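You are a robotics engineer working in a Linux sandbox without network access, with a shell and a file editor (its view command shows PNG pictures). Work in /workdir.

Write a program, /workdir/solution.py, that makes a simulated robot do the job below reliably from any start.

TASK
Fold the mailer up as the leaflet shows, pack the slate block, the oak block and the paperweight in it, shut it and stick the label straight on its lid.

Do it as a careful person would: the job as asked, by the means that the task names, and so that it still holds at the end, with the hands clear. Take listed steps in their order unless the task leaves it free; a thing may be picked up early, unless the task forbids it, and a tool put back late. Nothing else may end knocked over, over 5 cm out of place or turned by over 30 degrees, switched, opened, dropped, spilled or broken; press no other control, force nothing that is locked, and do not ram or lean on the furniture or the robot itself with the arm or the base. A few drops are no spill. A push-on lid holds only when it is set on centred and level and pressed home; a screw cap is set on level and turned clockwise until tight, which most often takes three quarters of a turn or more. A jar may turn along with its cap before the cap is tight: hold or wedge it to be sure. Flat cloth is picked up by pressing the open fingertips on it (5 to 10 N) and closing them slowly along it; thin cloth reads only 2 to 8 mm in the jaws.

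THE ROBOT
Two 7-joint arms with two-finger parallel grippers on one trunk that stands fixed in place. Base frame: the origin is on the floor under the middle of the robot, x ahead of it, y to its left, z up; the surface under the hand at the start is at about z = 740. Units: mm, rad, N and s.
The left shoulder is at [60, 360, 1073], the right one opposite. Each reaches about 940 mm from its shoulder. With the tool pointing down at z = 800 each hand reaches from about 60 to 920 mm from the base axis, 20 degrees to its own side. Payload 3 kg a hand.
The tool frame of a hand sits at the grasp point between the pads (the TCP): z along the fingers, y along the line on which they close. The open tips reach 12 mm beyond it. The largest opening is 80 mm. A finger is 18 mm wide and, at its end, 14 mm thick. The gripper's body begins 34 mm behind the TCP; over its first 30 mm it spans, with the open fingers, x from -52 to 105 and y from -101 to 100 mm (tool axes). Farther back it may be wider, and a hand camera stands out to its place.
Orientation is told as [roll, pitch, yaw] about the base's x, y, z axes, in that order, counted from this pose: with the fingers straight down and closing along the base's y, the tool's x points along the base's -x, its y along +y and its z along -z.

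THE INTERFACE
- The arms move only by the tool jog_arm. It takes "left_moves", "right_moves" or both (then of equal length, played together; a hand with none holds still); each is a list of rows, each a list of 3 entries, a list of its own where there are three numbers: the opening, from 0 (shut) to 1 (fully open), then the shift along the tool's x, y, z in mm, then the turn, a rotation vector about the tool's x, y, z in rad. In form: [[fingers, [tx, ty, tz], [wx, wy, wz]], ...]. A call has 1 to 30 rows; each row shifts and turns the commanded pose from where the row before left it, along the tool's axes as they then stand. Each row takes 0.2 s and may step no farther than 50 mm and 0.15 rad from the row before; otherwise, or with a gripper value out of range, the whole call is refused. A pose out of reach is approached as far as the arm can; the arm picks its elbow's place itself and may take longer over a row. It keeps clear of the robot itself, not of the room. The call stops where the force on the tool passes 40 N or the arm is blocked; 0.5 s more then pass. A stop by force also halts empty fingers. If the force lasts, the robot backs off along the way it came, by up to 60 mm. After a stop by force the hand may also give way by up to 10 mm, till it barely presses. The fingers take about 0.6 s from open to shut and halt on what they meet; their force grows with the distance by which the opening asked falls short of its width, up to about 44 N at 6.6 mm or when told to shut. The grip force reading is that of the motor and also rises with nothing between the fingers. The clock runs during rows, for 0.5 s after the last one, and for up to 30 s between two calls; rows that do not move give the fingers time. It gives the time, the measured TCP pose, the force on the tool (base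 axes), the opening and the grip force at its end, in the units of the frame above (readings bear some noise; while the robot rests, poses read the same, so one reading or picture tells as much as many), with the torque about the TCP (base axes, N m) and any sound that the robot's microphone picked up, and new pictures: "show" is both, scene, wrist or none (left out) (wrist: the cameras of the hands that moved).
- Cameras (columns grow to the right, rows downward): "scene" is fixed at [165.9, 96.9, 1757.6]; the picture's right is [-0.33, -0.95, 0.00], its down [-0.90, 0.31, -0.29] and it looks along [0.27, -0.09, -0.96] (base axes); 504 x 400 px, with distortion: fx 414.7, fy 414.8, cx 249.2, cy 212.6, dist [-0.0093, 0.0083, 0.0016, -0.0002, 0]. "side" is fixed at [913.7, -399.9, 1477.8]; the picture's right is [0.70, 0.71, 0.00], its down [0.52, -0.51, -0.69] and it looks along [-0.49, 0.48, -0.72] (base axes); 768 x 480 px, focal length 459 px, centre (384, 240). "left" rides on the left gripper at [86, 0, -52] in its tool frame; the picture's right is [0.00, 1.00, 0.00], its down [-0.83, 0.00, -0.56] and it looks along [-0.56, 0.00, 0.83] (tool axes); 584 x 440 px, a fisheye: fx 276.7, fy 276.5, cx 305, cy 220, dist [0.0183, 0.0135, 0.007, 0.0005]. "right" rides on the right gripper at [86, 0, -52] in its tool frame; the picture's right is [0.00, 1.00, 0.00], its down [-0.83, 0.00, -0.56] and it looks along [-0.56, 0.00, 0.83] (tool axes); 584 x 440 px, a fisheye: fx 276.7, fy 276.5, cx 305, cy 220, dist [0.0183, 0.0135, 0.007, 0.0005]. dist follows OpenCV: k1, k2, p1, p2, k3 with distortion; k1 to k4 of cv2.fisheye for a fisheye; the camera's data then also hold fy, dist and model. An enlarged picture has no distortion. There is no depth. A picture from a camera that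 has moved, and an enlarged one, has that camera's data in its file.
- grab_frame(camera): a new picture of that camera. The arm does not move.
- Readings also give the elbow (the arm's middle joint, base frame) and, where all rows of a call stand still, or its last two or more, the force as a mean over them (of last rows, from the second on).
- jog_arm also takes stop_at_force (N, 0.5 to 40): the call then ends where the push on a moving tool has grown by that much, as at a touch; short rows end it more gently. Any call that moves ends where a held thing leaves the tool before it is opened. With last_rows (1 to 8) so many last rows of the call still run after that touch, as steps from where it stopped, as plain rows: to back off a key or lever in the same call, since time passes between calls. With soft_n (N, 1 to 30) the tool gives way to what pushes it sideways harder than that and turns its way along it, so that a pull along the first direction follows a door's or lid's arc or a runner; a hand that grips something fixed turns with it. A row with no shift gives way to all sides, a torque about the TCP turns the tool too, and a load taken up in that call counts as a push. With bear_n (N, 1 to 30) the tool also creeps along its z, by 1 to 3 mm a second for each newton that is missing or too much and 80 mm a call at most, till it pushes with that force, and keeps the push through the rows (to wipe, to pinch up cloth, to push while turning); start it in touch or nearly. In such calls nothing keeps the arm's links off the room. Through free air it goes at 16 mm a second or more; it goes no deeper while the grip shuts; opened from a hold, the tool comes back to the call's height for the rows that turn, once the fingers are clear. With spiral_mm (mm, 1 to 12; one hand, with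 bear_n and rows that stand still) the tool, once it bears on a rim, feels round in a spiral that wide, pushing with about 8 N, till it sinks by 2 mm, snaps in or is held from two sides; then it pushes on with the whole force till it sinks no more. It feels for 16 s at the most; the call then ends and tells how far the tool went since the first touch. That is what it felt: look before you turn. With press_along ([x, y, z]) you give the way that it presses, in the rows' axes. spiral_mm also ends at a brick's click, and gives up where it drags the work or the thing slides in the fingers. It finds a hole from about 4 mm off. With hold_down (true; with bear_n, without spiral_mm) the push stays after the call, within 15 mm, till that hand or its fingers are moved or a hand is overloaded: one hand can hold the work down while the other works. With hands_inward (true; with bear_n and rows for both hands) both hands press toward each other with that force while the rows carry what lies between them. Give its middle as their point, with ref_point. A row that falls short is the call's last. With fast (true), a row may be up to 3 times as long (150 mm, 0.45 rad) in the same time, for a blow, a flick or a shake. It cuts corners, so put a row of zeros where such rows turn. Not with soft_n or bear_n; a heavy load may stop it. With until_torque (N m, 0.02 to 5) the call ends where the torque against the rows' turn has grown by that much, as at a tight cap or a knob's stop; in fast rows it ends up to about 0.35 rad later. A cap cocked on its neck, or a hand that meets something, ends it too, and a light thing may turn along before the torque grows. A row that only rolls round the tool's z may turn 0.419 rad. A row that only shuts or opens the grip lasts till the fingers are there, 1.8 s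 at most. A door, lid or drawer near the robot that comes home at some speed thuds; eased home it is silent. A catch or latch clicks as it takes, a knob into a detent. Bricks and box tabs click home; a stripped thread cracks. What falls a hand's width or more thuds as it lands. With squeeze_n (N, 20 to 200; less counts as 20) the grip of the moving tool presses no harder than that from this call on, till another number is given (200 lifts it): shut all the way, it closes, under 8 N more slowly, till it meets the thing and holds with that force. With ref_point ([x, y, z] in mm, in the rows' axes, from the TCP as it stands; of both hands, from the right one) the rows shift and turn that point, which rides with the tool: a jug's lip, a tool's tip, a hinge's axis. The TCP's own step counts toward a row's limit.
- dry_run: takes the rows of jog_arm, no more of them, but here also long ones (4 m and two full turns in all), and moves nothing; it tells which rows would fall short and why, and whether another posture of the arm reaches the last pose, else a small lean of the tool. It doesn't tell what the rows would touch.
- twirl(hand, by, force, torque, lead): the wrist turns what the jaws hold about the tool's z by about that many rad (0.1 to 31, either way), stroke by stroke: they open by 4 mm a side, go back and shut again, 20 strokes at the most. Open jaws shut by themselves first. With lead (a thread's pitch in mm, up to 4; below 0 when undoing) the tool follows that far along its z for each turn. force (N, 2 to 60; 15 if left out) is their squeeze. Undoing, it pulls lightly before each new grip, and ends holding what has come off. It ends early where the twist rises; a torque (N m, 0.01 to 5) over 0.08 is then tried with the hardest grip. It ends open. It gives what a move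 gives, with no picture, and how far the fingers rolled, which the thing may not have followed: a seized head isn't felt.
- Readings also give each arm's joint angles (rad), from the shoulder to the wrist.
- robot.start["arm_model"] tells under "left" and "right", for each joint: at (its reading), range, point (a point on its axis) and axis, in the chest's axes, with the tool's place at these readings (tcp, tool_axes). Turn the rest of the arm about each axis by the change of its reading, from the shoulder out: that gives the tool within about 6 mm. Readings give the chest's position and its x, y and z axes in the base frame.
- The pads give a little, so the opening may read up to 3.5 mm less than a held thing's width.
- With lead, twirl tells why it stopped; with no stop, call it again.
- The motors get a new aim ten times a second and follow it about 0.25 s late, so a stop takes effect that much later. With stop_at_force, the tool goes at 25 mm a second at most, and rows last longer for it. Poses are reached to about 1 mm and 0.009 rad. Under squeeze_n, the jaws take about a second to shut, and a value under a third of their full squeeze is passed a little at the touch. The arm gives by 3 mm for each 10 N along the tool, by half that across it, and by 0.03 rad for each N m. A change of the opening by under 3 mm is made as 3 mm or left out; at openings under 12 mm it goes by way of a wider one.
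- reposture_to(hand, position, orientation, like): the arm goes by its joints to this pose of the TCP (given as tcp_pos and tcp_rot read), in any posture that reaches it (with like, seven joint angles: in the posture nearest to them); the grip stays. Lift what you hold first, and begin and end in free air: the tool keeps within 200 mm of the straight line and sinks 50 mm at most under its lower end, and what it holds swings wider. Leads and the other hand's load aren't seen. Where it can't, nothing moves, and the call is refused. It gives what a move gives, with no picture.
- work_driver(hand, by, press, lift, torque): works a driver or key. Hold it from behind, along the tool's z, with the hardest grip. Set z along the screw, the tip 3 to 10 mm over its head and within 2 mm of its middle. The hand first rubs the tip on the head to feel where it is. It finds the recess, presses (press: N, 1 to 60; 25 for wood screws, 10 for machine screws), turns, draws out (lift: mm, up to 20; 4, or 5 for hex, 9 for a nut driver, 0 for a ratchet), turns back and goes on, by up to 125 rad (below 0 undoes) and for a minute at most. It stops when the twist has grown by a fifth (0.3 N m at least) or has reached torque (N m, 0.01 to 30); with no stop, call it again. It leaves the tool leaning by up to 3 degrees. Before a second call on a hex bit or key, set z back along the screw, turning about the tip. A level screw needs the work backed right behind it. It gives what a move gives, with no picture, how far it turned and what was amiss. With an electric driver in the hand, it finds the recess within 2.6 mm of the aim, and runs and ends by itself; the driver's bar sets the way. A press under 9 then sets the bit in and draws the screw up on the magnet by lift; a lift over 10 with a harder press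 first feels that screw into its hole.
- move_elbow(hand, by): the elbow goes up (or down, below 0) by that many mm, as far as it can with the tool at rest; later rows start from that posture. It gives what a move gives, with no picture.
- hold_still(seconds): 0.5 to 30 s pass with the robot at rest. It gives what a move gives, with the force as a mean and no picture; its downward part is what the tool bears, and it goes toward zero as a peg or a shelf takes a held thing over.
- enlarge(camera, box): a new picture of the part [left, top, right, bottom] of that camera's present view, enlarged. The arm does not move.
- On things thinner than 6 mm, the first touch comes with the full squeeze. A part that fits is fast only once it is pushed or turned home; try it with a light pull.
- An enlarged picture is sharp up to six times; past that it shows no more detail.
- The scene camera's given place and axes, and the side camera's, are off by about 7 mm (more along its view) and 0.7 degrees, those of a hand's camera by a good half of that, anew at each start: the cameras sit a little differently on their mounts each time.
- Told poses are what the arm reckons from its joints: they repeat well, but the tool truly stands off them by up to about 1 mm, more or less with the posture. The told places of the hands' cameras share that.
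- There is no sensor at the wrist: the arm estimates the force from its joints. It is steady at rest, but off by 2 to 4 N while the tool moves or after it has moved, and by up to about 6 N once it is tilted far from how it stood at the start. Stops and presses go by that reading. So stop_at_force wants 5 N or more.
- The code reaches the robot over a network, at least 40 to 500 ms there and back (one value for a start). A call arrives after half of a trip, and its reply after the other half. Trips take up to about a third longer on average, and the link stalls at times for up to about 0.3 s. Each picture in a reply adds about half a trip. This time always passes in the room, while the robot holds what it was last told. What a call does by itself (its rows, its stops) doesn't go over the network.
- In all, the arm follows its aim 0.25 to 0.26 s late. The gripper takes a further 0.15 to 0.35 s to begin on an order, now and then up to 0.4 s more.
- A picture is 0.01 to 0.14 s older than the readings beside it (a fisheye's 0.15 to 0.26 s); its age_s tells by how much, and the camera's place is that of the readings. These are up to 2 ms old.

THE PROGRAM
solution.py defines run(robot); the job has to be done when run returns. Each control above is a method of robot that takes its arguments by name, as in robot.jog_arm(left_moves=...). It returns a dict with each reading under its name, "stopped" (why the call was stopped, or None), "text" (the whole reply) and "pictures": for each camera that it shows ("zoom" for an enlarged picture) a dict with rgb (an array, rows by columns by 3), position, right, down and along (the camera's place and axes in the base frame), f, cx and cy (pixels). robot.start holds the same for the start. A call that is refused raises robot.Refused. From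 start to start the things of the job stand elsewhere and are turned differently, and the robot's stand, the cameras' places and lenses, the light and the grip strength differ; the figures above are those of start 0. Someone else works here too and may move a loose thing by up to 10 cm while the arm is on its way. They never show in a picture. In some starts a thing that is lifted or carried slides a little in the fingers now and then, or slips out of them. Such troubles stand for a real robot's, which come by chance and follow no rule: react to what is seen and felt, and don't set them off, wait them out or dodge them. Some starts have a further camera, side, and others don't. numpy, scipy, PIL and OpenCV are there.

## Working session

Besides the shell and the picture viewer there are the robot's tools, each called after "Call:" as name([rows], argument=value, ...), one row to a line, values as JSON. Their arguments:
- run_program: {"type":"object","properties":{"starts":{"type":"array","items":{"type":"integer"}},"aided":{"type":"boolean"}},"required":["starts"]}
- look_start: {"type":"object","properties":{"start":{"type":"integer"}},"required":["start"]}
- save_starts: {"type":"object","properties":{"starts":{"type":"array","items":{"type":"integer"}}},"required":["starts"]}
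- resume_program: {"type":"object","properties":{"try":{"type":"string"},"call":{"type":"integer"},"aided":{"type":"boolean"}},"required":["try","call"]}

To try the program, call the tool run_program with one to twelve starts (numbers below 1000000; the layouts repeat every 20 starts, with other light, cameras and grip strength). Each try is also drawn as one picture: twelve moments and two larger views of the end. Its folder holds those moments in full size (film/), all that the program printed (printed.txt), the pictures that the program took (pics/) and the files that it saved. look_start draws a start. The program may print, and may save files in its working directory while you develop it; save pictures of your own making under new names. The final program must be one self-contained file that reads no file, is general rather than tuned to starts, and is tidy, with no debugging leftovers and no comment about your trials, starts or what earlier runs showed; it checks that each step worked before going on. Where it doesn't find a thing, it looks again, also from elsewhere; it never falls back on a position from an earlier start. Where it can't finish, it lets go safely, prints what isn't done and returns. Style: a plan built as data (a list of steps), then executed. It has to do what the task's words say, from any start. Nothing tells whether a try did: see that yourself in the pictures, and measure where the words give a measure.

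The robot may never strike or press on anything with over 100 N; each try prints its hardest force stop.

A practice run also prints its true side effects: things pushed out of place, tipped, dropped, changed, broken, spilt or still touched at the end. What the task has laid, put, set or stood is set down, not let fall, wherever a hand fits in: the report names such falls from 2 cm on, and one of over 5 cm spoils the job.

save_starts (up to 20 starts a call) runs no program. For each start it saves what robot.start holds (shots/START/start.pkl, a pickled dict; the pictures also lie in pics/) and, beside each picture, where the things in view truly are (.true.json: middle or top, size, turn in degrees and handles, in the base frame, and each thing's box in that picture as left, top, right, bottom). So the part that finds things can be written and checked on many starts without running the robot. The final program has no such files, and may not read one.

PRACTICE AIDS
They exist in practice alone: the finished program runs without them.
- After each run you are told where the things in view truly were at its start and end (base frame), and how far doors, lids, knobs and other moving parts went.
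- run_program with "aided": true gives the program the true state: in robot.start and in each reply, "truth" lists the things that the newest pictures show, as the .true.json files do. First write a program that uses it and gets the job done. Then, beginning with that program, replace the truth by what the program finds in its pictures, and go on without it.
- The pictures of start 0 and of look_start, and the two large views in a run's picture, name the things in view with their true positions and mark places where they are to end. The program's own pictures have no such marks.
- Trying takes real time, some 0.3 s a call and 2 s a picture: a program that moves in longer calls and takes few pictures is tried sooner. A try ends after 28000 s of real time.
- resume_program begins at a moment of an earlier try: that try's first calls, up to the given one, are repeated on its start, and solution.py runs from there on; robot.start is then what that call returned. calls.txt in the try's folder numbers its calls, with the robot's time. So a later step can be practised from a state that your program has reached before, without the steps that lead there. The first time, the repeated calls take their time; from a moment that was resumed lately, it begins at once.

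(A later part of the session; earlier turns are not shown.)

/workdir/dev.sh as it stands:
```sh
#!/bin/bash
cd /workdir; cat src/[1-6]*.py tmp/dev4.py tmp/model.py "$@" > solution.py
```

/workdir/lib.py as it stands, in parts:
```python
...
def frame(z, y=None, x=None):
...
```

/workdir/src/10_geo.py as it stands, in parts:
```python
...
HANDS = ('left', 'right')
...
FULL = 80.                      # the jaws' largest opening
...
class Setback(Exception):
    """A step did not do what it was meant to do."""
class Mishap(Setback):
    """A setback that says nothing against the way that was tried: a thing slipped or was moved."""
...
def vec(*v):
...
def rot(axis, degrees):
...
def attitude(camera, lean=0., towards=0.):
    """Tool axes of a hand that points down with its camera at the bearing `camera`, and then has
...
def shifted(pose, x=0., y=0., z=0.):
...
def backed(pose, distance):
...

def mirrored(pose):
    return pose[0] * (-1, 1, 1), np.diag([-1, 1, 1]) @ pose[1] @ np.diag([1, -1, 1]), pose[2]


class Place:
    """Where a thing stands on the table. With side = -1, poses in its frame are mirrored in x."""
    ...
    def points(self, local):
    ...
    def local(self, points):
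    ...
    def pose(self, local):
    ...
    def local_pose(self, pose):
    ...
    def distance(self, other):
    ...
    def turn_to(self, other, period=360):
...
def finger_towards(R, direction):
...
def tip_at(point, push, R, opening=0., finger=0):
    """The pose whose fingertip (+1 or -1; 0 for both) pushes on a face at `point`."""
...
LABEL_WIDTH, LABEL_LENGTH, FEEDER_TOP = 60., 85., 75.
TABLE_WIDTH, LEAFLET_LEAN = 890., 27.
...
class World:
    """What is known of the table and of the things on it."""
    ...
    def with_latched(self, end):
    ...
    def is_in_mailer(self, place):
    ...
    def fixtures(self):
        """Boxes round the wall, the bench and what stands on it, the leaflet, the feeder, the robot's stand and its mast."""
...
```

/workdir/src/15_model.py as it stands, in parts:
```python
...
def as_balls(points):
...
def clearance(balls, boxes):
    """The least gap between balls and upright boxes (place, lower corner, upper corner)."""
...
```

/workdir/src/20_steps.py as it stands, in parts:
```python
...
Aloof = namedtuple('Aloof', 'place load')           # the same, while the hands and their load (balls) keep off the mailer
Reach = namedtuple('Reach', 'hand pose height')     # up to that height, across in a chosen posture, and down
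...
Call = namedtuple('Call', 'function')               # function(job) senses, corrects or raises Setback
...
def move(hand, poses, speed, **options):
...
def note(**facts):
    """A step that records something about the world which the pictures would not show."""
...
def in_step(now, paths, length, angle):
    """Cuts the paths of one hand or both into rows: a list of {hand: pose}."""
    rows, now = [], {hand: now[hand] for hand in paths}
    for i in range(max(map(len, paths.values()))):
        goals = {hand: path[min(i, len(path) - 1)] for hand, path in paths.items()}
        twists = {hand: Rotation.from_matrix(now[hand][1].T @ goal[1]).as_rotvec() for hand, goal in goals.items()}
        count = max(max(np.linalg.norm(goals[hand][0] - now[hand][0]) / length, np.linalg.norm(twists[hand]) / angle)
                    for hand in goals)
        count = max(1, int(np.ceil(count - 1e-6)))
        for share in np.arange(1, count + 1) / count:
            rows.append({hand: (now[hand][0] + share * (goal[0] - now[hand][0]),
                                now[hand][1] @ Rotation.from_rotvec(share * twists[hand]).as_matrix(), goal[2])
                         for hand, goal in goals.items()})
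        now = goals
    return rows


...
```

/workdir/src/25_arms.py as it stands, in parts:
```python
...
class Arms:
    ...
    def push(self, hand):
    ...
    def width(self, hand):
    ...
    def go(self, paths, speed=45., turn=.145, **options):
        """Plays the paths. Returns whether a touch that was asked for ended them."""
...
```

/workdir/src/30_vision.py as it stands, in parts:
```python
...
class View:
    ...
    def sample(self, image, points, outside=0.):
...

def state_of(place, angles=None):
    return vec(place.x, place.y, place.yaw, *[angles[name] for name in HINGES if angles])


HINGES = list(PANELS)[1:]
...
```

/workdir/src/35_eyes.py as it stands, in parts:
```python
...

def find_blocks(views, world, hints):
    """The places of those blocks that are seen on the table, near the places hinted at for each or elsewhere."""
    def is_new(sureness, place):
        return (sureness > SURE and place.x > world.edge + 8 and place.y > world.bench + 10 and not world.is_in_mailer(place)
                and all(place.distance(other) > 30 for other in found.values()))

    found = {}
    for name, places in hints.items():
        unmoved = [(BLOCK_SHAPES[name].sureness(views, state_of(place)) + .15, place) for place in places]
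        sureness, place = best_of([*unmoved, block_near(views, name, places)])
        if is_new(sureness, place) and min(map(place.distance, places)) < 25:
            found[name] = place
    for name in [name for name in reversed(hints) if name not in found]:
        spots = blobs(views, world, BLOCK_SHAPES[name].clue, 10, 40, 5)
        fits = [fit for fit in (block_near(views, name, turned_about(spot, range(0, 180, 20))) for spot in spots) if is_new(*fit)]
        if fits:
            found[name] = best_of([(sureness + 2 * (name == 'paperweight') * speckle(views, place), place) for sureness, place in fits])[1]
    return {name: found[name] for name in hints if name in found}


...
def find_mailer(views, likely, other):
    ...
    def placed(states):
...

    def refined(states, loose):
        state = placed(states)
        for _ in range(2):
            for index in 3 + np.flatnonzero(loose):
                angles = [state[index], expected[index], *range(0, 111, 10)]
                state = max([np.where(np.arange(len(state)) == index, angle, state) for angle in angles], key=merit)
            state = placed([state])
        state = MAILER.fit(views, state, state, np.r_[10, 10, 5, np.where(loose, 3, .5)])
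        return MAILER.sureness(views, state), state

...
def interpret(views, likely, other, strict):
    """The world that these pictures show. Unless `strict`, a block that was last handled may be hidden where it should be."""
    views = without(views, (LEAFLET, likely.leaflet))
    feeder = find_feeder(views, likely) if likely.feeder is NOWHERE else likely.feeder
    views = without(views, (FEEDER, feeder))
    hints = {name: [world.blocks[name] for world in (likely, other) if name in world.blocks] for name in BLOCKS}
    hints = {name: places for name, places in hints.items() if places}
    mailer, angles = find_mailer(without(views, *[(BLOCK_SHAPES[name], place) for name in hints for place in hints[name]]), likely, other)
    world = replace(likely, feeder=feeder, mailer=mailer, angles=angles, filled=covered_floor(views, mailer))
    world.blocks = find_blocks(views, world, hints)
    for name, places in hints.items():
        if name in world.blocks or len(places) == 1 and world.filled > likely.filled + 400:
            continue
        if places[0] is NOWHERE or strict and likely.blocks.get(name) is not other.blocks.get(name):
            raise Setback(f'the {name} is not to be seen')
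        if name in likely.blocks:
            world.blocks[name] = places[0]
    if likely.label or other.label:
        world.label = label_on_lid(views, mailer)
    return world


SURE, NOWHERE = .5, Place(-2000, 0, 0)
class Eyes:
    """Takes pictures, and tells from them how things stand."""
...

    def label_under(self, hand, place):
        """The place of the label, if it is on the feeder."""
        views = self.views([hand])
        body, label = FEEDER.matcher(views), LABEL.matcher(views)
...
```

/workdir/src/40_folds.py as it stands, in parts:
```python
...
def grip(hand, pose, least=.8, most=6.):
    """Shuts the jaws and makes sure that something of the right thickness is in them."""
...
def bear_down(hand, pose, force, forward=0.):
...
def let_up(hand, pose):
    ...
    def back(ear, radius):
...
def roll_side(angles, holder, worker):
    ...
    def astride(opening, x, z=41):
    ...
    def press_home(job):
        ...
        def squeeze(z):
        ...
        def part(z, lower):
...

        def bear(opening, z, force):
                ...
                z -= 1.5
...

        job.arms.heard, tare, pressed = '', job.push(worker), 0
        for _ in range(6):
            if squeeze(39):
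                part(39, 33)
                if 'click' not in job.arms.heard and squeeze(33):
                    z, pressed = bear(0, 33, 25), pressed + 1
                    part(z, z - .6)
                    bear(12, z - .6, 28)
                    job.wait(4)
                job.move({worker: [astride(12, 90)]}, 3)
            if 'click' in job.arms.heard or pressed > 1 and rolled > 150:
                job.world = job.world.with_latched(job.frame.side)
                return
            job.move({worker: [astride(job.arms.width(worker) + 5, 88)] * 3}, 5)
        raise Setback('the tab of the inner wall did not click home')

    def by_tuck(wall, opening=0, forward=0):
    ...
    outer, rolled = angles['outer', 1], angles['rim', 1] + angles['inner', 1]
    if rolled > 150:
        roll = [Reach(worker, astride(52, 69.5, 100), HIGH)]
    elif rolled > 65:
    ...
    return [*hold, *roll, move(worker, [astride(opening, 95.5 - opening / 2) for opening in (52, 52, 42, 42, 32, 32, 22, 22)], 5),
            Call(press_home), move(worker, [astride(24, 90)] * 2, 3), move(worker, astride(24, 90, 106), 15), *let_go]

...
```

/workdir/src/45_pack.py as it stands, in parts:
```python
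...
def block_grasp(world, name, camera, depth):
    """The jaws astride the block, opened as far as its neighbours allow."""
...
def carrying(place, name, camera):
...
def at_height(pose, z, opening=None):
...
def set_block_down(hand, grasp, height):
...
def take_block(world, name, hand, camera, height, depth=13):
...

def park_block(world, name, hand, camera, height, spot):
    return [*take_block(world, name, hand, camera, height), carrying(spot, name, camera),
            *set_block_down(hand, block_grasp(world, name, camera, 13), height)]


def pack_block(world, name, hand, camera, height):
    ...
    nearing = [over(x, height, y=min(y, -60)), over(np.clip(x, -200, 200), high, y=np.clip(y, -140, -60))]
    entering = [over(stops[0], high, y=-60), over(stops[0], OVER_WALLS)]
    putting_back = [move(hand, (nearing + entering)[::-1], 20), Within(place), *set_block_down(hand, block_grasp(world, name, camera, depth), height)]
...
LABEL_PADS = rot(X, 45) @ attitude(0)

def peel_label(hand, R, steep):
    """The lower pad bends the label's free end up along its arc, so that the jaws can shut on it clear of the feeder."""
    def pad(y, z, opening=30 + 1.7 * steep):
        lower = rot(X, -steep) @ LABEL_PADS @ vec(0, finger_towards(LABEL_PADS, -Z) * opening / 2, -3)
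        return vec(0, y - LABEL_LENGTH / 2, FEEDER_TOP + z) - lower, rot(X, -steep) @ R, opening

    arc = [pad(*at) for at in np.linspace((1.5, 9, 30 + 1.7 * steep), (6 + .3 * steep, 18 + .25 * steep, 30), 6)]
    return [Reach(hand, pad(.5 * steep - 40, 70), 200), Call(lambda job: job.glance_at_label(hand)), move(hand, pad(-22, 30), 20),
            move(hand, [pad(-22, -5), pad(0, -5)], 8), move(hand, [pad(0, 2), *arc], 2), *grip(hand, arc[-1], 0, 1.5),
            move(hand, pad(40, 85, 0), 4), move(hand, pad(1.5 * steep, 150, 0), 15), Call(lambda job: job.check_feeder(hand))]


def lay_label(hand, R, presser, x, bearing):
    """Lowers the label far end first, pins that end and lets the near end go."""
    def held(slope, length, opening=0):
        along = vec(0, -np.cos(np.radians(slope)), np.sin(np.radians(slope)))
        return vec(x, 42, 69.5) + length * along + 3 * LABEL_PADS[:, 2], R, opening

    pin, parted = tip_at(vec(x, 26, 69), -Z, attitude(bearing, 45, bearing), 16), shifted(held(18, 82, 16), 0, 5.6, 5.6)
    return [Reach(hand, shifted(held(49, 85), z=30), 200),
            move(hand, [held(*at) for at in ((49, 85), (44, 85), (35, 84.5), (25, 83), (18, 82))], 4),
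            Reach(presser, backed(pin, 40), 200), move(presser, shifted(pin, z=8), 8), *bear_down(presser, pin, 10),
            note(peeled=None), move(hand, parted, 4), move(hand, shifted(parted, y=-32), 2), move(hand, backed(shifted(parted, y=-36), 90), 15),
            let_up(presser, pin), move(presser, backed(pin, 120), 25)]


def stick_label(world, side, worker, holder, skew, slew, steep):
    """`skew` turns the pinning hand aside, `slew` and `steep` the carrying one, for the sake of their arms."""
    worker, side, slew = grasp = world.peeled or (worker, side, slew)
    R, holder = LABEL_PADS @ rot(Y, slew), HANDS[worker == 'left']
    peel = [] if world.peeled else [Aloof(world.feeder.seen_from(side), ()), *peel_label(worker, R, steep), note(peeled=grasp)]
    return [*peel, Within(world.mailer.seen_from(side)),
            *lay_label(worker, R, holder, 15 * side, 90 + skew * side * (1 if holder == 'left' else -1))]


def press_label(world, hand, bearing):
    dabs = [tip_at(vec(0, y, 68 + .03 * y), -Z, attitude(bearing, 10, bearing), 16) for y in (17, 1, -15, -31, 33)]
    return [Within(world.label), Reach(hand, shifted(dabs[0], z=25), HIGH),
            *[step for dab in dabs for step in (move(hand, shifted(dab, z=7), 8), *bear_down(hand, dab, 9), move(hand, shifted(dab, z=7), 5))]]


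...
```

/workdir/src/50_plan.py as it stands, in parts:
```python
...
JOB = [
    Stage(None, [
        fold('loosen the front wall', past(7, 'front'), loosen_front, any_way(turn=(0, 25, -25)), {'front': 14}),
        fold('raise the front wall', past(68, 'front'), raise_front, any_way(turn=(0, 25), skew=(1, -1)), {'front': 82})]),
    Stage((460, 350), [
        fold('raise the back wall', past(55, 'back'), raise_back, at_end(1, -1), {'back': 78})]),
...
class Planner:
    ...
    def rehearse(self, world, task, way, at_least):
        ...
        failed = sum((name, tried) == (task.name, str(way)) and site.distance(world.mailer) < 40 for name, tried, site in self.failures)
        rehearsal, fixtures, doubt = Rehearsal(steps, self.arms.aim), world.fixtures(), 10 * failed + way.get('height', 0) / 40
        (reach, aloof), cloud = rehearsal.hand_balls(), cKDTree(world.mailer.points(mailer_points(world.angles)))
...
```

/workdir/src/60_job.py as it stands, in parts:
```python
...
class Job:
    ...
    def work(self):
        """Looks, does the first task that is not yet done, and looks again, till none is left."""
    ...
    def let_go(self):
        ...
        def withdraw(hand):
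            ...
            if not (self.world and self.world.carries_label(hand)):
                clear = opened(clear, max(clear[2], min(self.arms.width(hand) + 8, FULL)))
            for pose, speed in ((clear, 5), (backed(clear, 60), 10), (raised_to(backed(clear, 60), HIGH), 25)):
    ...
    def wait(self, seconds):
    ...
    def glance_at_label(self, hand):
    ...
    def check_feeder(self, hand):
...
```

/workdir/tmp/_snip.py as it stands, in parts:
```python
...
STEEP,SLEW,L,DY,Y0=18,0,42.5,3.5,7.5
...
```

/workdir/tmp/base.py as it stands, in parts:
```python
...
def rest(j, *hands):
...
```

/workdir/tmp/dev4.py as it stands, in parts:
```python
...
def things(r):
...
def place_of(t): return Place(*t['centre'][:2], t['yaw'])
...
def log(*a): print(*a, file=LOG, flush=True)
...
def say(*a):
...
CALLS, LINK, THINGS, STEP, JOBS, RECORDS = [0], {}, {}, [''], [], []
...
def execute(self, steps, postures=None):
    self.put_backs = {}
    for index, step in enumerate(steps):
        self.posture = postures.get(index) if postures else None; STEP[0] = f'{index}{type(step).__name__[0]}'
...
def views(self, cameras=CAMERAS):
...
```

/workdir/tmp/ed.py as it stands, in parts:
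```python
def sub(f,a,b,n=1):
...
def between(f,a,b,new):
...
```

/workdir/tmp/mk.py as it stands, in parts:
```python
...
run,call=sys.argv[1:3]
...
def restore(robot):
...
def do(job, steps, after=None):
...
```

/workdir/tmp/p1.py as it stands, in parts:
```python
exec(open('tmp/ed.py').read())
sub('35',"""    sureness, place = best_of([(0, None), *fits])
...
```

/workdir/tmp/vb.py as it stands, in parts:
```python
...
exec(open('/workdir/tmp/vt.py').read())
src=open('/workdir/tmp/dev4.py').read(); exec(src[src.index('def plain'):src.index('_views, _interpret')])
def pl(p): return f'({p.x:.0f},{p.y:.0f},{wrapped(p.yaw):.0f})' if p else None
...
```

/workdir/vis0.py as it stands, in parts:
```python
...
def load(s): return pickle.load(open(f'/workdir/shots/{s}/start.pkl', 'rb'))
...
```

View /workdir/tmp/a.png

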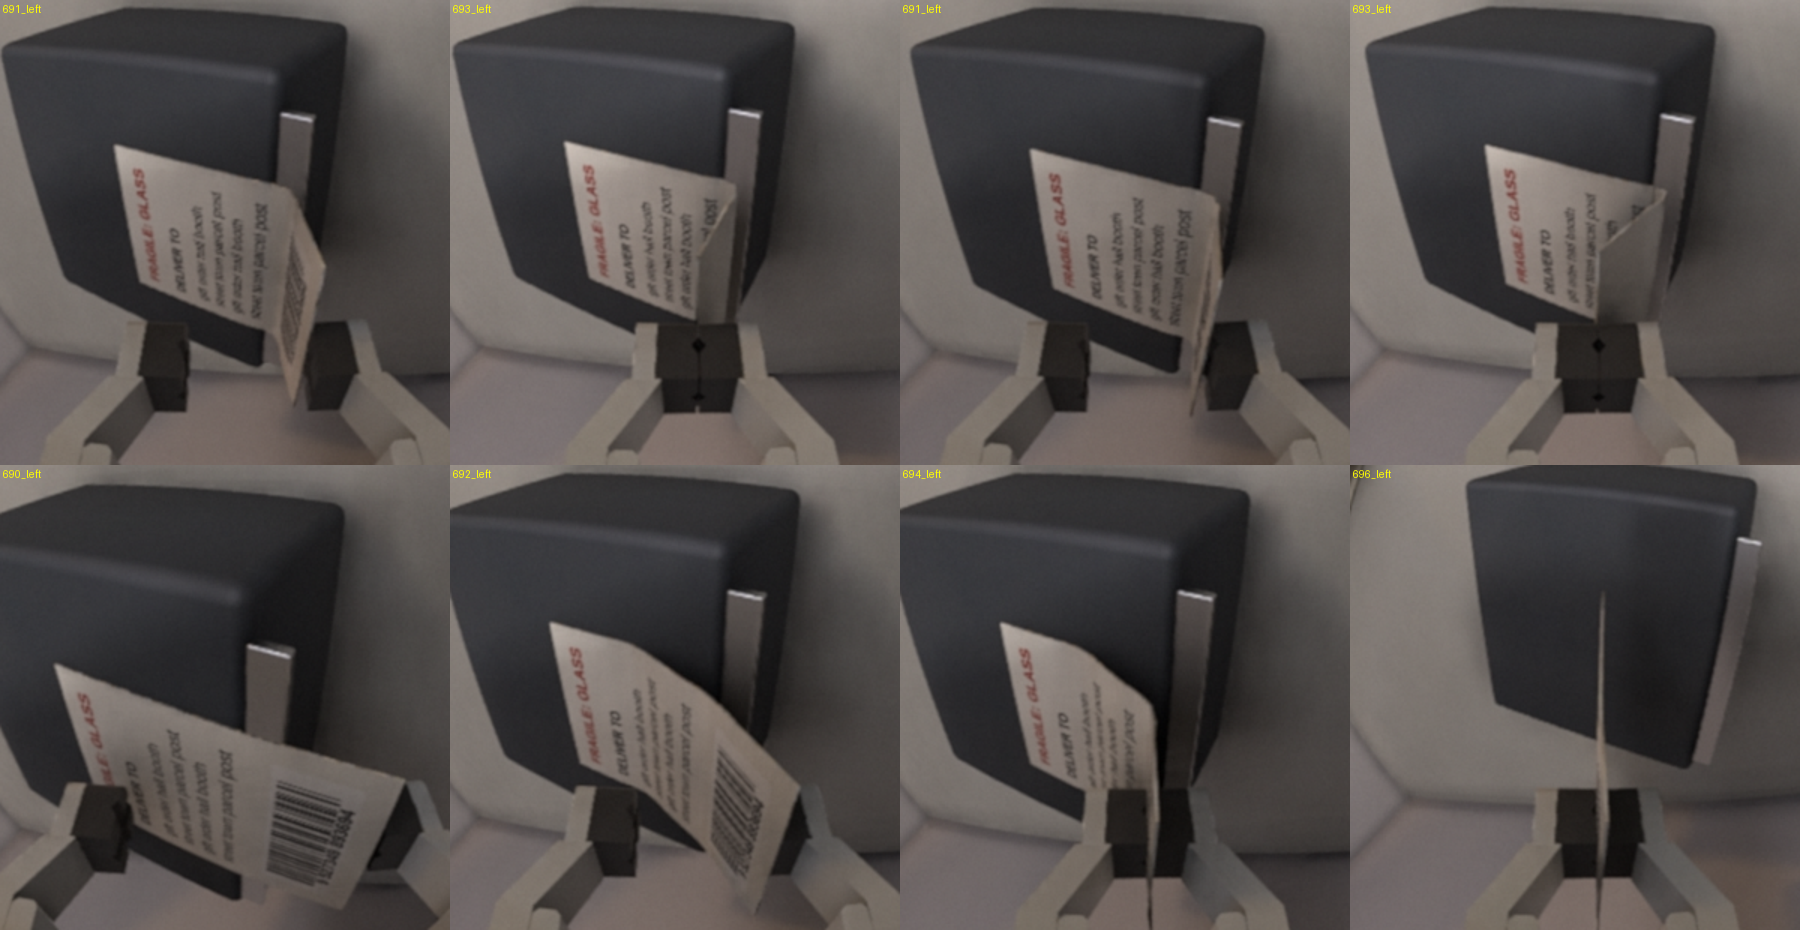

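```bash
cd /workdir; cat > tmp/e55.py <<'E'
import sys,glob,pickle
src=''.join(open(f).read() for f in sorted(glob.glob('/workdir/src/[1-6]*.py')))
exec(src)
def unplain(d):
    def p(v): return (NOWHERE if v[4] else Place(*v[1:4])) if isinstance(v, tuple) and v[:1] == ('place',) else {k: p(x) for k, x in v.items()} if isinstance(v, dict) else v
    w = World(**p(d)); w.leaflet = Place(w.leaflet.x, w.leaflet.y, w.leaflet.yaw, lean=LEAFLET_LEAN); return w
start=pickle.load(open('/workdir/shots/0/start.pkl','rb'))
class R: pass
r=R(); r.start=start
seen={}
for d in sorted(glob.glob('/workdir/runs/08[5-9]_*')+glob.glob('/workdir/runs/090_*')):
    n=int(d.split('start')[1])
    try: lines=[l for l in open(d+'/log.txt') if '> lay the label' in l]
    except Exception: continue
    if lines and glob.glob(f"{d}/w{lines[0].split()[0]}.pkl"): seen[n%20]=(d,lines[0])
for k in sorted(seen):
    if k%int(sys.argv[2])!=int(sys.argv[1]): continue
    d,line=seen[k]
    w=unplain(pickle.load(open(f"{d}/w{line.split()[0]}.pkl",'rb'))['world'])
    job=Job(r); task=JOB[-1].tasks[-2]; out={}
    for way in task.ways:
        key=way['steep'],way['slew']
        p=job.planner.rehearse(w,task,way,out.get(key,-60))
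        if p.postures and p.margin>out.get(key,-60): out[key]=p.margin
    print(k,d[-12:],f'feeder {w.feeder.x:.0f},{w.feeder.y:.0f},{w.feeder.yaw:.0f}',line.split('label on')[1].split('(')[0],{a:round(float(b)) for a,b in out.items()},flush=True)
E
nproc; for i in 0 1 2 3; do python3 tmp/e55.py $i 4 > tmp/e55_$i.txt & done; wait; cat tmp/e55_?.txt | sort -n; python3 tmp/mk.py 090_start124 624 "STEEP,SLEW,L,DY,Y0=0,0,0,-3,7.5" tmp/e54.py
```

```text
2
0 089_start100 feeder 547,407,288   1,r,l,18,0,25 m=19  {(0, 0): 14, (0, 22): 14, (0, -22): 14, (0, 45): -23, (0, -45): -23, (18, 0): 19, (18, 22): 19, (18, -22): 19, (18, 45): -21, (18, -45): -27}
1 090_start121 feeder 641,437,270   1,r,l,18,0,25 m=19  {(0, 0): 14, (0, 22): 14, (0, -22): 14, (0, 45): -2, (0, -45): -13, (18, 0): 19, (18, 22): 19, (18, -22): 19, (18, 45): -12, (18, -45): 1}
2 090_start122 feeder 699,338,280   1,r,l,0,0,45 m=21  {(0, 0): 21, (0, 22): 21, (0, -22): 21, (0, 45): -6, (0, -45): -6, (18, 0): 19, (18, 22): 19, (18, -22): 19, (18, 45): -6, (18, -45): -6}
3 090_start123 feeder 563,516,269   1,r,l,0,0,45 m=21  {(0, 0): 21, (0, 22): 7, (0, -22): 7, (0, 45): -26, (0, -45): -22, (18, 0): 19, (18, 22): 7, (18, -22): 7, (18, 45): -26, (18, -45): -22}
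4 090_start124 feeder 567,389,238   1,r,l,18,0,25 m=19  {(0, 0): -21, (0, -22): 5, (0, 45): -8, (0, -45): -8, (18, 0): 19, (18, 22): -12, (18, -22): 18, (18, 45): -12, (18, -45): -8}
5 s/085_start5 feeder 719,419,240   1,r,l,0,45 m=14  {(0, 0): 10, (0, 22): -12, (0, -22): 14, (0, 45): -10, (0, -45): -10, (18, 0): 19, (18, 22): 16, (18, -22): 16, (18, 45): -10, (18, -45): -10}
6 088_start106 feeder 742,436,260   1,r,l,18,0,45 m=19  {(0, 0): 13, (0, 22): -7, (0, -22): -5, (0, 45): -42, (0, -45): -48, (18, 0): 19, (18, 22): -5, (18, -22): -5, (18, 45): -51, (18, -45): -38}
7 090_start127 feeder 755,390,258   1,r,l,0,0,45 m=21  {(0, 0): 21, (0, 22): -2, (0, -22): -2, (0, 45): -49, (0, -45): -47, (18, 0): 19, (18, 22): -3, (18, -22): -2, (18, -45): -31}
8 090_start128 feeder 693,384,253   1,r,l,0,0,25 m=21  {(0, 0): 15, (0, 22): -2, (0, -22): -2, (0, 45): -30, (0, -45): -24, (18, 0): 19, (18, 22): 19, (18, -22): 9, (18, 45): -36, (18, -45): -31}
9 089_start109 feeder 446,460,308   1,r,l,18,0,45 m=19  {(0, 0): 14, (0, 22): 14, (0, -22): 14, (0, 45): 0, (0, -45): 0, (18, 0): 19, (18, 22): 19, (18, -22): 19, (18, 45): 0, (18, -45): 0}
10 090_start130 feeder 631,346,295   1,r,l,18,0,25 m=19  {(0, 0): 14, (0, 22): 14, (0, -22): 14, (0, 45): -10, (0, -45): 6, (18, 0): 19, (18, 22): 19, (18, -22): 19, (18, 45): -15, (18, -45): -15}
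11 089_start111 feeder 536,456,244   1,r,l,18,-22,25 m=19  {(0, 0): 7, (0, 22): 1, (0, -22): 14, (0, 45): 9, (0, -45): 9, (18, 0): 7, (18, 22): -14, (18, -22): 19, (18, 45): 9, (18, -45): 9}
13 090_start133 feeder 652,431,293   1,r,l,0,0,45 m=21  {(0, 0): 21, (0, 22): 21, (0, -22): 21, (0, 45): 4, (0, -45): 4, (18, 0): 19, (18, 22): 19, (18, -22): 19, (18, 45): 4, (18, -45): 4}
14 088_start114 feeder 428,492,236   1,r,l,18,-22,25 m=12  {(0, 22): -48, (0, -22): -48, (18, 0): -32, (18, 22): -53, (18, -22): 12, (18, 45): -16, (18, -45): -39}
15 089_start115 feeder 618,358,302   1,r,l,0,0,25 m=21  {(0, 0): 21, (0, 22): 21, (0, -22): 21, (0, 45): -10, (0, -45): 2, (18, 0): 19, (18, 22): 19, (18, -22): 19, (18, 45): -15, (18, -45): -5}
16 089_start116 feeder 699,449,249   1,r,l,18,-22,25 m=19  {(0, 0): -44, (0, -22): 13, (0, 45): -5, (0, -45): 2, (18, 0): -16, (18, 22): -21, (18, -22): 13, (18, 45): 8, (18, -45): -11}
18 088_start118 feeder 647,379,276   1,r,l,0,0,25 m=21  {(0, 0): 21, (0, 22): 21, (0, -22): 21, (0, 45): 1, (0, -45): 1, (18, 0): 19, (18, 22): 19, (18, -22): 19, (18, 45): -7, (18, -45): -7}
19 089_start119 feeder 545,409,282   1,r,l,0,0,25 m=21  {(0, 0): 21, (0, 22): 21, (0, -22): 21, (0, 45): 7, (0, -45): 7, (18, 0): 19, (18, 22): 19, (18, -22): 13, (18, 45): 2, (18, -45): 2}
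```

```bash
cd /workdir; cat > tmp/e54.py <<'E'
def peel2(hand, R, steep):
    def pad(y, z, opening=30 + 1.7 * steep):
        lower = rot(X, -steep) @ LABEL_PADS @ vec(0, finger_towards(LABEL_PADS, -Z) * opening / 2, -3)
        return vec(0, y - LABEL_LENGTH / 2, FEEDER_TOP + z) - lower, rot(X, -steep) @ R, opening
    arc = [pad(*at) for at in np.linspace((Y0, 9, 30 + 1.7 * steep), (*END, 30), 6)]
    return [Reach(hand, pad(.5 * steep - 40, 70), 200), Call(lambda job: job.glance_at_label(hand)), move(hand, pad(-22, 30), 20),
            move(hand, [pad(-22, -9), pad(Y0, -9)], 8), move(hand, arc, 2), *grip(hand, arc[-1], 0, 1.5),
            move(hand, pad(40, 85, 0), 4), move(hand, pad(1.5 * steep, 150, 0), 15), Call(lambda job: job.check_feeder(hand))]
def run(robot):
    job = restore(robot); w = job.world; R = LABEL_PADS @ rot(Y, SLEW)
    steps = peel2('left', R, STEEP) if END else peel_label('left', R, STEEP)
    def after(i, step):
        if i == 2:
            T = place_of(THINGS['label']); job.frame = Place(*T.points((0, DY, 0))[:2], T.yaw)
        if isinstance(step, Move) and i > 4:
            job.arms.call('grab_frame', camera='left'); t = things(job.arms.last).get('label'); p, A = job.arms.pose('left')
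            say(i, job.arms.width('left'), t and ((job.frame.local(t['centre']) + (0, DY, 0)).round(1), t['tilt'], 'in tool', ((t['centre'] - p) @ A).round(1)))
    try: do(job, [Aloof(w.feeder, ()), *steps[:-1]], after)
    except Setback as e: say(str(e)[:80])
E
python3 tmp/mk.py 090_start130 579 "STEEP,SLEW,END,DY,Y0=0,0,None,-3,0" tmp/e54.py; sed -n '577,581p' runs/090_start130/calls.txt
```

```text
577 1117.2 s grab_frame
578 1117.3 s grab_frame
579 1117.5 s grab_frame
580 1120.7 s reposture_to
581 1122.9 s reposture_to
```

Call:
resume_program(try="090_start130", call=579, aided=true)

```text
start 130: the program ran to its end; ended at 1147 s after 18 calls; force stops 0; side effects: gift label is still touched; picture: runs/098_start130/film.png
truly, at the start (base frame, mm): mailer middle [387.0, 94.0, 741.0], turned -128.0 degrees; slate block middle [683.0, -136.0, 748.0], turned 97.0 degrees; mailer inside top [390.0, 92.0, 743.0], turned -128.0 degrees; oak block middle [537.0, -265.0, 748.0], turned 153.0 degrees; paperweight middle [552.0, -171.0, 749.0], turned 69.0 degrees; label middle [622.0, 342.0, 815.0], turned -64.0 degrees; mailer left inner wall middle [509.0, 252.0, 741.0], turned to -0.0 degrees (shut 90.0, open 0.0); mailer left wall top middle [487.0, 223.0, 741.0], turned to -0.0 degrees (shut 90.0, open 0.0); mailer left outer wall middle [464.0, 194.0, 741.0], turned to -0.0 degrees (shut 90.0, open 0.0); mailer left front ear middle [390.0, 234.0, 741.0], turned to -0.0 degrees (shut 90.0, open 0.0); label feeder middle [658.0, 359.0, 777.0], turned -64.0 degrees; mailer left back ear middle [522.0, 132.0, 741.0], turned to 0.0 degrees (shut 90.0, open 0.0); silver polish tin lid middle [555.0, -500.0, 879.0], turned -90.0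 degrees; silver polish tin middle [555.0, -500.0, 870.0], turned -90.0 degrees; polishing cloth middle [385.0, -504.0, 861.0], its own corners [[286.0, -397.0, 861.0], [275.0, -591.0, 861.0], [472.0, -604.0, 862.0], [483.0, -410.0, 862.0]], 100% lying open; lamp plug middle [690.0, -460.0, 932.0], turned 0.0 degrees
truly, at the end (base frame, mm): mailer middle [461.0, 69.0, 741.0], turned -88.0 degrees; slate block middle [454.0, 120.0, 751.0], turned -178.0 degrees; mailer inside top [465.0, 69.0, 743.0], turned -88.0 degrees; oak block middle [455.0, 80.0, 751.0], turned -178.0 degrees; paperweight middle [458.0, 32.0, 752.0], turned 2.0 degrees; label middle [465.0, 312.0, 1018.0], turned 97.0 degrees; polishing cloth middle [385.0, -504.0, 861.0], its own corners [[286.0, -397.0, 861.0], [275.0, -591.0, 861.0], [472.0, -604.0, 862.0], [483.0, -410.0, 862.0]], 100% lying open; mailer left wall top middle [458.0, 159.0, 808.0], turned to 93.8 degrees (shut 90.0, open 0.0); silver polish tin lid middle [555.0, -500.0, 879.0], turned -90.0 degrees; silver polish tin middle [555.0, -500.0, 870.0], turned -90.0 degrees; mailer left outer wall middle [458.0, 162.0, 775.0], turned to 89.6 degrees (shut 90.0, open 0.0); mailer left lid wing middle [460.0, 151.0, 782.0], turned to 89.0 degrees (shut 90.0, open 0.0); mailer left front ear middle [429.0, 158.0, 774.0], turned to 89.5 degrees (shut 90.0, open 0.0); mailer left inner wall middle [458.0, 155.0, 775.0], turned to 85.6 degrees (shut 90.0, open 0.0); mailer left back ear middle [486.0, 160.0, 773.0], turned to 89.5 degrees (shut 90.0, open 0.0); lamp plug middle [690.0, -460.0, 932.0], turned 0.0 degrees
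truly, parts that move: mailer left inner wall turns from 90 (shut) to 0 (open) degrees: -0 at the start, -0.1 to 108.3 on the way, 85.6 at the end; mailer left wall top turns from 90 (shut) to 0 (open) degrees: -0 at the start, -0.2 to 99.1 on the way, 93.8 at the end; mailer left outer wall turns from 90 (shut) to 0 (open) degrees: -0 at the start, -1.3 to 90.5 on the way, 89.6 at the end; mailer left front ear turns from 90 (shut) to 0 (open) degrees: -0 at the start, -11.4 to 161 on the way, 89.5 at the end; mailer left back ear turns from 90 (shut) to 0 (open) degrees: 0 at the start, -1.2 to 161.2 on the way, 89.5 at the end; mailer right lid wing turns from 90 (shut) to 0 (open) degrees: 0 at the start, -8.2 to 90.1 on the way, 88.1 at the end; mailer right back ear turns from 90 (shut) to 0 (open) degrees: 0 at the start, -6.1 to 144.9 on the way, 89.5 at the end; mailer tuck flap turns from 90 (shut) to 0 (open) degrees: -0 at the start, -0 to 117.9 on the way, 88.3 at the end
margin 14.455844122715689
5 30.0 (array([-0.1,  2.2, 84. ]), 0, 'in tool', array([ 0.3, -7.5, 33.1]))
6 0.3 (array([-0.4, 13.4, 88. ]), 12, 'in tool', array([ -0.1, -17.8,  37.8]))
8 0.3 (array([ -0.2,  25.5, 126. ]), 50, 'in tool', array([ 0.1,  2.7, 43.8]))
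9 0.3 (array([ -0.5, -15.2, 191. ]), 51, 'in tool', array([-0.2,  2.3, 43.3]))
```

```bash
cd /workdir; python3 tmp/mk.py 090_start130 579 "STEEP,SLEW,END,DY,Y0=0,0,None,3,0" tmp/e54.py
```

```text
(no output)
```

Call:
resume_program(try="090_start130", call=579, aided=true)

```text
start 130: the program ran to its end; ended at 1147 s after 18 calls; force stops 0; side effects: gift label is still touched; picture: runs/099_start130/film.png
truly, at the start (base frame, mm): mailer middle [387.0, 94.0, 741.0], turned -128.0 degrees; slate block middle [683.0, -136.0, 748.0], turned 97.0 degrees; mailer inside top [390.0, 92.0, 743.0], turned -128.0 degrees; oak block middle [537.0, -265.0, 748.0], turned 153.0 degrees; paperweight middle [552.0, -171.0, 749.0], turned 69.0 degrees; label middle [622.0, 342.0, 815.0], turned -64.0 degrees; mailer left inner wall middle [509.0, 252.0, 741.0], turned to -0.0 degrees (shut 90.0, open 0.0); mailer left wall top middle [487.0, 223.0, 741.0], turned to -0.0 degrees (shut 90.0, open 0.0); mailer left outer wall middle [464.0, 194.0, 741.0], turned to -0.0 degrees (shut 90.0, open 0.0); mailer left front ear middle [390.0, 234.0, 741.0], turned to -0.0 degrees (shut 90.0, open 0.0); label feeder middle [658.0, 359.0, 777.0], turned -64.0 degrees; mailer left back ear middle [522.0, 132.0, 741.0], turned to 0.0 degrees (shut 90.0, open 0.0); silver polish tin lid middle [555.0, -500.0, 879.0], turned -90.0 degrees; silver polish tin middle [555.0, -500.0, 870.0], turned -90.0 degrees; polishing cloth middle [385.0, -504.0, 861.0], its own corners [[286.0, -397.0, 861.0], [275.0, -591.0, 861.0], [472.0, -604.0, 862.0], [483.0, -410.0, 862.0]], 100% lying open; lamp plug middle [690.0, -460.0, 932.0], turned 0.0 degrees
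truly, at the end (base frame, mm): label middle [467.0, 315.0, 1033.0], turned 97.0 degrees; polishing cloth middle [385.0, -504.0, 861.0], its own corners [[286.0, -397.0, 861.0], [275.0, -591.0, 861.0], [472.0, -604.0, 862.0], [483.0, -410.0, 862.0]], 100% lying open; mailer left wall top middle [458.0, 159.0, 808.0], turned to 93.8 degrees (shut 90.0, open 0.0); silver polish tin lid middle [555.0, -500.0, 879.0], turned -90.0 degrees; silver polish tin middle [555.0, -500.0, 870.0], turned -90.0 degrees; mailer left outer wall middle [458.0, 162.0, 775.0], turned to 89.6 degrees (shut 90.0, open 0.0); mailer left inner wall middle [458.0, 155.0, 775.0], turned to 85.6 degrees (shut 90.0, open 0.0); lamp plug middle [690.0, -460.0, 932.0], turned 0.0 degrees; mailer lid middle [462.0, 69.0, 806.0], turned to 91.3 degrees (shut 90.0, open 0.0); label feeder middle [658.0, 359.0, 777.0], turned -64.0 degrees; mailer right wall top middle [465.0, -21.0, 808.0], turned to 93.5 degrees (shut 90.0, open 0.0); mailer front wall middle [410.0, 67.0, 775.0], turned to 89.3 degrees (shut 90.0, open 0.0); mailer back wall middle [512.0, 70.0, 775.0], turned to 91.1 degrees (shut 90.0, open 0.0); mailer right outer wall middle [465.0, -25.0, 775.0], turned to 89.6 degrees (shut 90.0, open 0.0); mailer right inner wall middle [464.0, -18.0, 775.0], turned to 86.9 degrees (shut 90.0, open 0.0)
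truly, parts that move: mailer left inner wall turns from 90 (shut) to 0 (open) degrees: -0 at the start, -0 to 85.6 on the way, 85.6 at the end; mailer left wall top turns from 90 (shut) to 0 (open) degrees: -0 at the start, -0 to 93.8 on the way, 93.8 at the end; mailer left outer wall turns from 90 (shut) to 0 (open) degrees: -0 at the start, -0 to 89.6 on the way, 89.6 at the end; mailer left front ear turns from 90 (shut) to 0 (open) degrees: -0 at the start, -0 to -0 on the way, -0 at the end; mailer left back ear turns from 90 (shut) to 0 (open) degrees: 0 at the start, 0 to 0 on the way, 0 at the end; mailer left lid wing turns from 90 (shut) to 0 (open) degrees: 89 at the start, 89 to 89 on the way, 89 at the end; mailer lid turns from 90 (shut) to 0 (open) degrees: 91.3 at the start, 91.3 to 91.3 on the way, 91.3 at the end; mailer right wall top turns from 90 (shut) to 0 (open) degrees: 93.5 at the start, 93.5 to 93.5 on the way, 93.5 at the end
margin 14.455844122715689
5 30.0 (array([-0.1,  2.2, 87. ]), 18, 'in tool', array([-0. , -5. , 26.6]))
6 0.3 (array([-0.2,  6.7, 94. ]), 24, 'in tool', array([ -0.1, -13.2,  24.7]))
8 0.3 (array([  0.3,  21.9, 136. ]), 50, 'in tool', array([-0.2,  2.4, 28.9]))
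9 0.3 (array([  0.1, -18.8, 201. ]), 50, 'in tool', array([-0.4,  2.4, 29. ]))
```

```bash
cd /workdir
python3 - <<'E'
exec(open('tmp/ed.py').read())
# --- 1: side wall
sub('40','''        job.arms.heard, tare, pressed = '', job.push(worker), 0
        for _ in range(6):
            if squeeze(39):
                part(39, 33)
                if 'click' not in job.arms.heard and squeeze(33):
                    z, pressed = bear(0, 33, 25), pressed + 1
                    part(z, z - .6)
                    bear(12, z - .6, 28)
                    job.wait(4)
                job.move({worker: [astride(12, 90)]}, 3)
            if 'click' in job.arms.heard or pressed > 1 and rolled > 150:
                job.world = job.world.with_latched(job.frame.side)
                return
            job.move({worker: [astride(job.arms.width(worker) + 5, 88)] * 3}, 5)
        raise Setback('the tab of the inner wall did not click home')
''','''        tare, pressed = job.push(worker), 0
        for _ in range(6):
            with suppress(Setback):     # jaws that rub under the push may stop the arm, which does no harm
                if squeeze(39):
                    part(39, 33)
                    if 'click' not in job.arms.heard and squeeze(33):
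                        z, pressed = bear(0, 33, 25), pressed + 1
                        part(z, z - .6)
                        bear(12, z - .6, 28)
                        job.wait(4)
            if job.arms.width(worker) < 14:
                job.move({worker: [astride(12, 90)]}, 3)
            if 'click' in job.arms.heard or pressed > 1 and outer > 75:
                job.world = job.world.with_latched(job.frame.side)
                return
            job.move({worker: [astride(job.arms.width(worker) + 5, 88)] * 3}, 5)

    def is_home(job):
        if job.frame.side not in job.world.latched:
            raise Setback('the tab of the inner wall did not click home')
''')
sub('40','''    if rolled > 150:
        roll''','''    if outer > 75:
        roll''')
sub('40','move(worker, astride(24, 90, 106), 15), *let_go]','move(worker, astride(24, 90, 106), 15), *let_go, Call(is_home)]')
sub('60','''        self.put_backs = {}
        for index''','''        self.put_backs, self.arms.heard = {}, ''
        for index''')
sub('60','self.arms.width(hand) + 8, FULL','self.arms.width(hand) + 14, FULL')
s=open('tmp/dev4.py').read().replace("    self.put_backs = {}\n","    self.put_backs, self.arms.heard = {}, ''\n"); open('tmp/dev4.py','w').write(s)

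# --- 2: the side flap's states
sub('30','''def state_of(place, angles=None):''','''def resting_folds():
    """The hinges that move together, by their places in the state, and the angles at which they may come to rest."""
    flap = [(outer, *rolled) for outer in range(0, 61, 10) for rolled in ((0, 0), (24, 30), (48, 62))] + [(90, 70, 105), (90, 90, 90)]
    flaps = [[3 + HINGES.index((panel, end)) for panel in ('outer', 'rim', 'inner')] for end in (1, -1)]
    single = np.setdiff1d(3 + np.arange(len(HINGES)), flaps)
    return [(indices, flap) for indices in flaps] + [([index], range(0, 111, 10)) for index in single]


def state_of(place, angles=None):''')
sub('35','''    def refined(states, loose):
        state = placed(states)
        for _ in range(2):
            for index in 3 + np.flatnonzero(loose):
                angles = [state[index], expected[index], *range(0, 111, 10)]
                state = max([np.where(np.arange(len(state)) == index, angle, state) for angle in angles], key=merit)
            state = placed([state])
''','''    def refolded(state, indices, angles):
        state = state.copy()
        state[indices] = angles
        return state

    def refined(states, loose):
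        state = placed(states)
        for _ in range(2):
            for indices, rests in resting_folds():
                if any(loose[index - 3] for index in indices):
                    state = max([refolded(state, indices, angles) for angles in (state[indices], expected[indices], *rests)], key=merit)
            state = placed([state])
''')

# --- 3: no far search for a block that has gone into the mailer
sub('35','''def find_blocks(views, world, hints):
    """The places of those blocks that are seen on the table, near the places hinted at for each or elsewhere."""
    def is_new(sureness, place):
        return (sureness > SURE and place.x > world.edge + 8 and place.y > world.bench + 10 and not world.is_in_mailer(place)
                and all(place.distance(other) > 30 for other in found.values()))
''','''def find_blocks(views, world, hints, packed):
    """The places of those blocks that are seen on the table: near the places hinted at for each or, unless it seems packed, elsewhere."""
    def is_new(sureness, place):
        return (sureness > SURE and place.x > world.edge + 8 and place.y > world.bench + 10 and not world.is_in_mailer(place)
                and clearance(as_balls([place.origin]), world.fixtures()) > -1 and all(place.distance(other) > 30 for other in found.values()))
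''')
sub('35','reversed(hints) if name not in found]','reversed(hints) if name not in found and name not in packed]')
sub('35','''    world.blocks = find_blocks(views, world, hints)
    for name, places in hints.items():
        if name in world.blocks or len(places) == 1 and world.filled > likely.filled + 400:
''','''    packed = [name for name, places in hints.items() if len(places) == 1 and world.filled > likely.filled + 400]
    world.blocks = find_blocks(views, world, hints, packed)
    for name, places in hints.items():
        if name in world.blocks or name in packed:
''')

# --- 4: the way round of a half turn
sub('10','''def mirrored(pose):''','''def twist(start, goal):
    return Rotation.from_matrix(start[1].T @ goal[1]).as_rotvec()


def part_way(start, goal, share):
    return start[0] + share * (goal[0] - start[0]), start[1] @ Rotation.from_rotvec(share * twist(start, goal)).as_matrix(), goal[2]


def mirrored(pose):''')
between('20',"        twists = {hand: Rotation","        now = goals",'''        count = max(max(np.linalg.norm(goal[0] - now[hand][0]) / length, np.linalg.norm(twist(now[hand], goal)) / angle)
                    for hand, goal in goals.items())
        count = max(1, int(np.ceil(count - 1e-6)))
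        rows += [{hand: part_way(now[hand], goal, share) for hand, goal in goals.items()} for share in np.arange(1, count + 1) / count]
''')
sub('45','''def park_block(world, name, hand, camera, height, spot):
    return [*take_block(world, name, hand, camera, height), carrying(spot, name, camera),
            *set_block_down(hand, block_grasp(world, name, camera, 13), height)]
''','''def half_way(place, camera, height, frame, goal):
    """A pose between the lifted block and its goal. It settles which way round the hand turns, should the block lie a little otherwise."""
    return part_way(frame.local_pose(place.pose((height * Z, attitude(camera), 0))), goal, .5)


def park_block(world, name, hand, camera, height, spot):
    grasp = block_grasp(world, name, camera, 13)
    return [*take_block(world, name, hand, camera, height), carrying(spot, name, camera),
            move(hand, half_way(world.blocks[name], camera, height, spot, at_height(grasp, height, 0)), 25), *set_block_down(hand, grasp, height)]
''')
sub('45','''    entering = [''','''    nearing.insert(0, half_way(place, camera, height, world.mailer, nearing[0]))
    entering = [''')
E
cat tmp/ed.py; sed -n '/^def in_step/,/^class/p' src/20_steps.py
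```

```text
def sub(f,a,b,n=1):
    f=f if '/' in f else __import__('glob').glob(f'/workdir/src/{f}_*.py')[0]
    s=open(f).read(); assert a in s,(f,a[:80]); assert n==0 or s.count(a)==n,(f,s.count(a),a[:80]); open(f,'w').write(s.replace(a,b))
def between(f,a,b,new):
    f=f if '/' in f else __import__('glob').glob(f'/workdir/src/{f}_*.py')[0]
    s=open(f).read(); i=s.index(a); j=s.index(b,i+1) if b else len(s); open(f,'w').write(s[:i]+new+s[j:])
def in_step(now, paths, length, angle):
    """Cuts the paths of one hand or both into rows: a list of {hand: pose}."""
    rows, now = [], {hand: now[hand] for hand in paths}
    for i in range(max(map(len, paths.values()))):
        goals = {hand: path[min(i, len(path) - 1)] for hand, path in paths.items()}
        count = max(max(np.linalg.norm(goal[0] - now[hand][0]) / length, np.linalg.norm(twist(now[hand], goal)) / angle)
                    for hand, goal in goals.items())
        count = max(1, int(np.ceil(count - 1e-6)))
        rows += [{hand: part_way(now[hand], goal, share) for hand, goal in goals.items()} for share in np.arange(1, count + 1) / count]
        now = goals
    return rows


class Rehearsal:
```

```bash
cd /workdir; python3 - <<'E'
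exec(open('tmp/ed.py').read())
between('45','def peel_label','def stick_label','''def peel_label(hand, R, steep):
    """The lower pad bends the label's free end up along its arc, so that the jaws can shut on it clear of the feeder.
    It starts well under that end, which it would otherwise push back."""
    def pad(y, z, opening=30 + 1.7 * steep):
        lower = rot(X, -steep) @ LABEL_PADS @ vec(0, finger_towards(LABEL_PADS, -Z) * opening / 2, -3)
        return vec(0, y - LABEL_LENGTH / 2, FEEDER_TOP + z) - lower, rot(X, -steep) @ R, opening

    under = 1.5 + .3 * steep
    arc = [pad(*at) for at in np.linspace((under + 1, 9, 30 + 1.7 * steep), (7 + .25 * steep, 18 + .1 * steep, 30), 6)]
    return [Reach(hand, pad(.5 * steep - 40, 70), 200), Call(lambda job: job.glance_at_label(hand)), move(hand, pad(-22, 30), 20),
            move(hand, [pad(-22, -5 - under / 2), pad(under, -5 - under / 2)], 8), move(hand, arc, 2), *grip(hand, arc[-1], 0, 1.5),
            move(hand, pad(40, 85, 0), 4), move(hand, pad(1.5 * steep, 150, 0), 15), Call(lambda job: job.check_feeder(hand))]


def lay_label(hand, R, presser, x, bearing):
    """Lowers the label far end first, pins that end and lets the near end go."""
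    def rising(slope):
        return rot(X, -slope) @ -Y

    def held(slope, length, opening=0):
        return far_end + length * rising(slope) + 3 * LABEL_PADS[:, 2], R, opening

    def lower(job):
        """The jaws take more of the label at one time than at another, so the pinning hand looks how far it hangs out of them."""
        surplus = job.eyes.label_end(presser, job.frame, far_end + aloft, -rising(49))
        if surplus is None:
            job.world = replace(job.world, peeled=None, feeder=NOWHERE)
            raise Mishap('the label is not in the jaws')
        job.move({hand: [shifted(held(49, 85 + surplus), z=aloft[2])]}, 8)
        job.move({hand: [held(slope, length + surplus) for slope, length in ((49, 85), (44, 85), (35, 84.5), (25, 83))]}, 4)
        job.offset[hand] = surplus * rising(18)

    far_end, aloft = vec(x, 43, 69.5), vec(0, 20, 18)
    pin, parted = tip_at(vec(x, 26, 69), -Z, attitude(bearing, 45, bearing), 16), shifted(held(18, 82, 16), 0, 5.6, 5.6)
    return [Reach(hand, shifted(held(49, 85), *aloft), 200), Reach(presser, shifted(backed(pin, 110), z=85), 200),
            Call(lower), move(hand, held(18, 82), 4),
            move(presser, backed(pin, 40), 25), move(presser, shifted(pin, z=8), 8), *bear_down(presser, pin, 10),
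            note(peeled=None), move(hand, parted, 4), move(hand, shifted(parted, y=-36), 2), move(hand, backed(shifted(parted, y=-40), 90), 15),
            let_up(presser, pin), move(presser, backed(pin, 120), 25)]


''')
sub('35','''    def label_under(self, hand, place):''','''    def label_end(self, hand, frame, expected, along):
        """How far beyond the expected point a label ends that hangs in this direction before the lid; None if there is none."""
        view, distances = self.views([hand])[0], np.arange(-32, 20, .5)
        points = frame.points(expected + distances[:, None, None] * along + np.arange(-16, 17, 2)[:, None] * X)
        green = np.median(view.sample(view.greenness, points), 1)
        rises = green[8:] - green[:-8]
        near = np.maximum(rises - rises.max() / 2, 0)
        return near @ distances[4:-4] / near.sum() if rises.max() > .08 else None

    def label_under(self, hand, place):''')
sub('50',"10 * failed + way.get('height', 0) / 40","10 * failed + way.get('height', 0) / 40 + way.get('steep', 0) / 1.3")
E
cat >> tmp/dev4.py <<'E'
_label_end = Eyes.label_end
def label_end(self, hand, frame, expected, along):
    s = _label_end(self, hand, frame, expected, along); t = THINGS.get('label'); other = HANDS[hand == 'left']
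    p, A = self.arms.pose(other)
    say(f'   label_end {len(RECORDS) - 1} {s}', t and f"true {(t['centre'] - p) @ frame.axes @ LABEL_PADS[:, 2] - 39.5:.1f} tilt {t['tilt']}"); return s
Eyes.label_end = label_end
E
cat > tmp/e56.py <<'E'
def run(robot):
    job = restore(robot); task = JOB[-1].tasks[-2]
    if WAY: JOB[-1].tasks[-2] = task._replace(ways=[w for w in task.ways if (w['steep'], w['slew']) == WAY])
    glance = job.glance_at_label
    def g(hand):
        glance(hand); T = place_of(THINGS['label']); job.frame = Place(*T.points((0, DY, 0))[:2], T.yaw)
    job.glance_at_label = g
    undone = job.undone
    job.undone = lambda: undone() if any(t.name == STOP for _, t in undone()) else []
    try: job.work()
    except Setback as e: say('STOPPED', e)
    M = place_of(THINGS['mailer']); say('label at', M.local(THINGS['label']['centre']).round(1), M.turn_to(place_of(THINGS['label'])))
E
python3 tmp/mk.py 090_start130 579 "WAY,DY,STOP=None,3,'lay the label on'" tmp/e56.py
```

```text
(no output)
```

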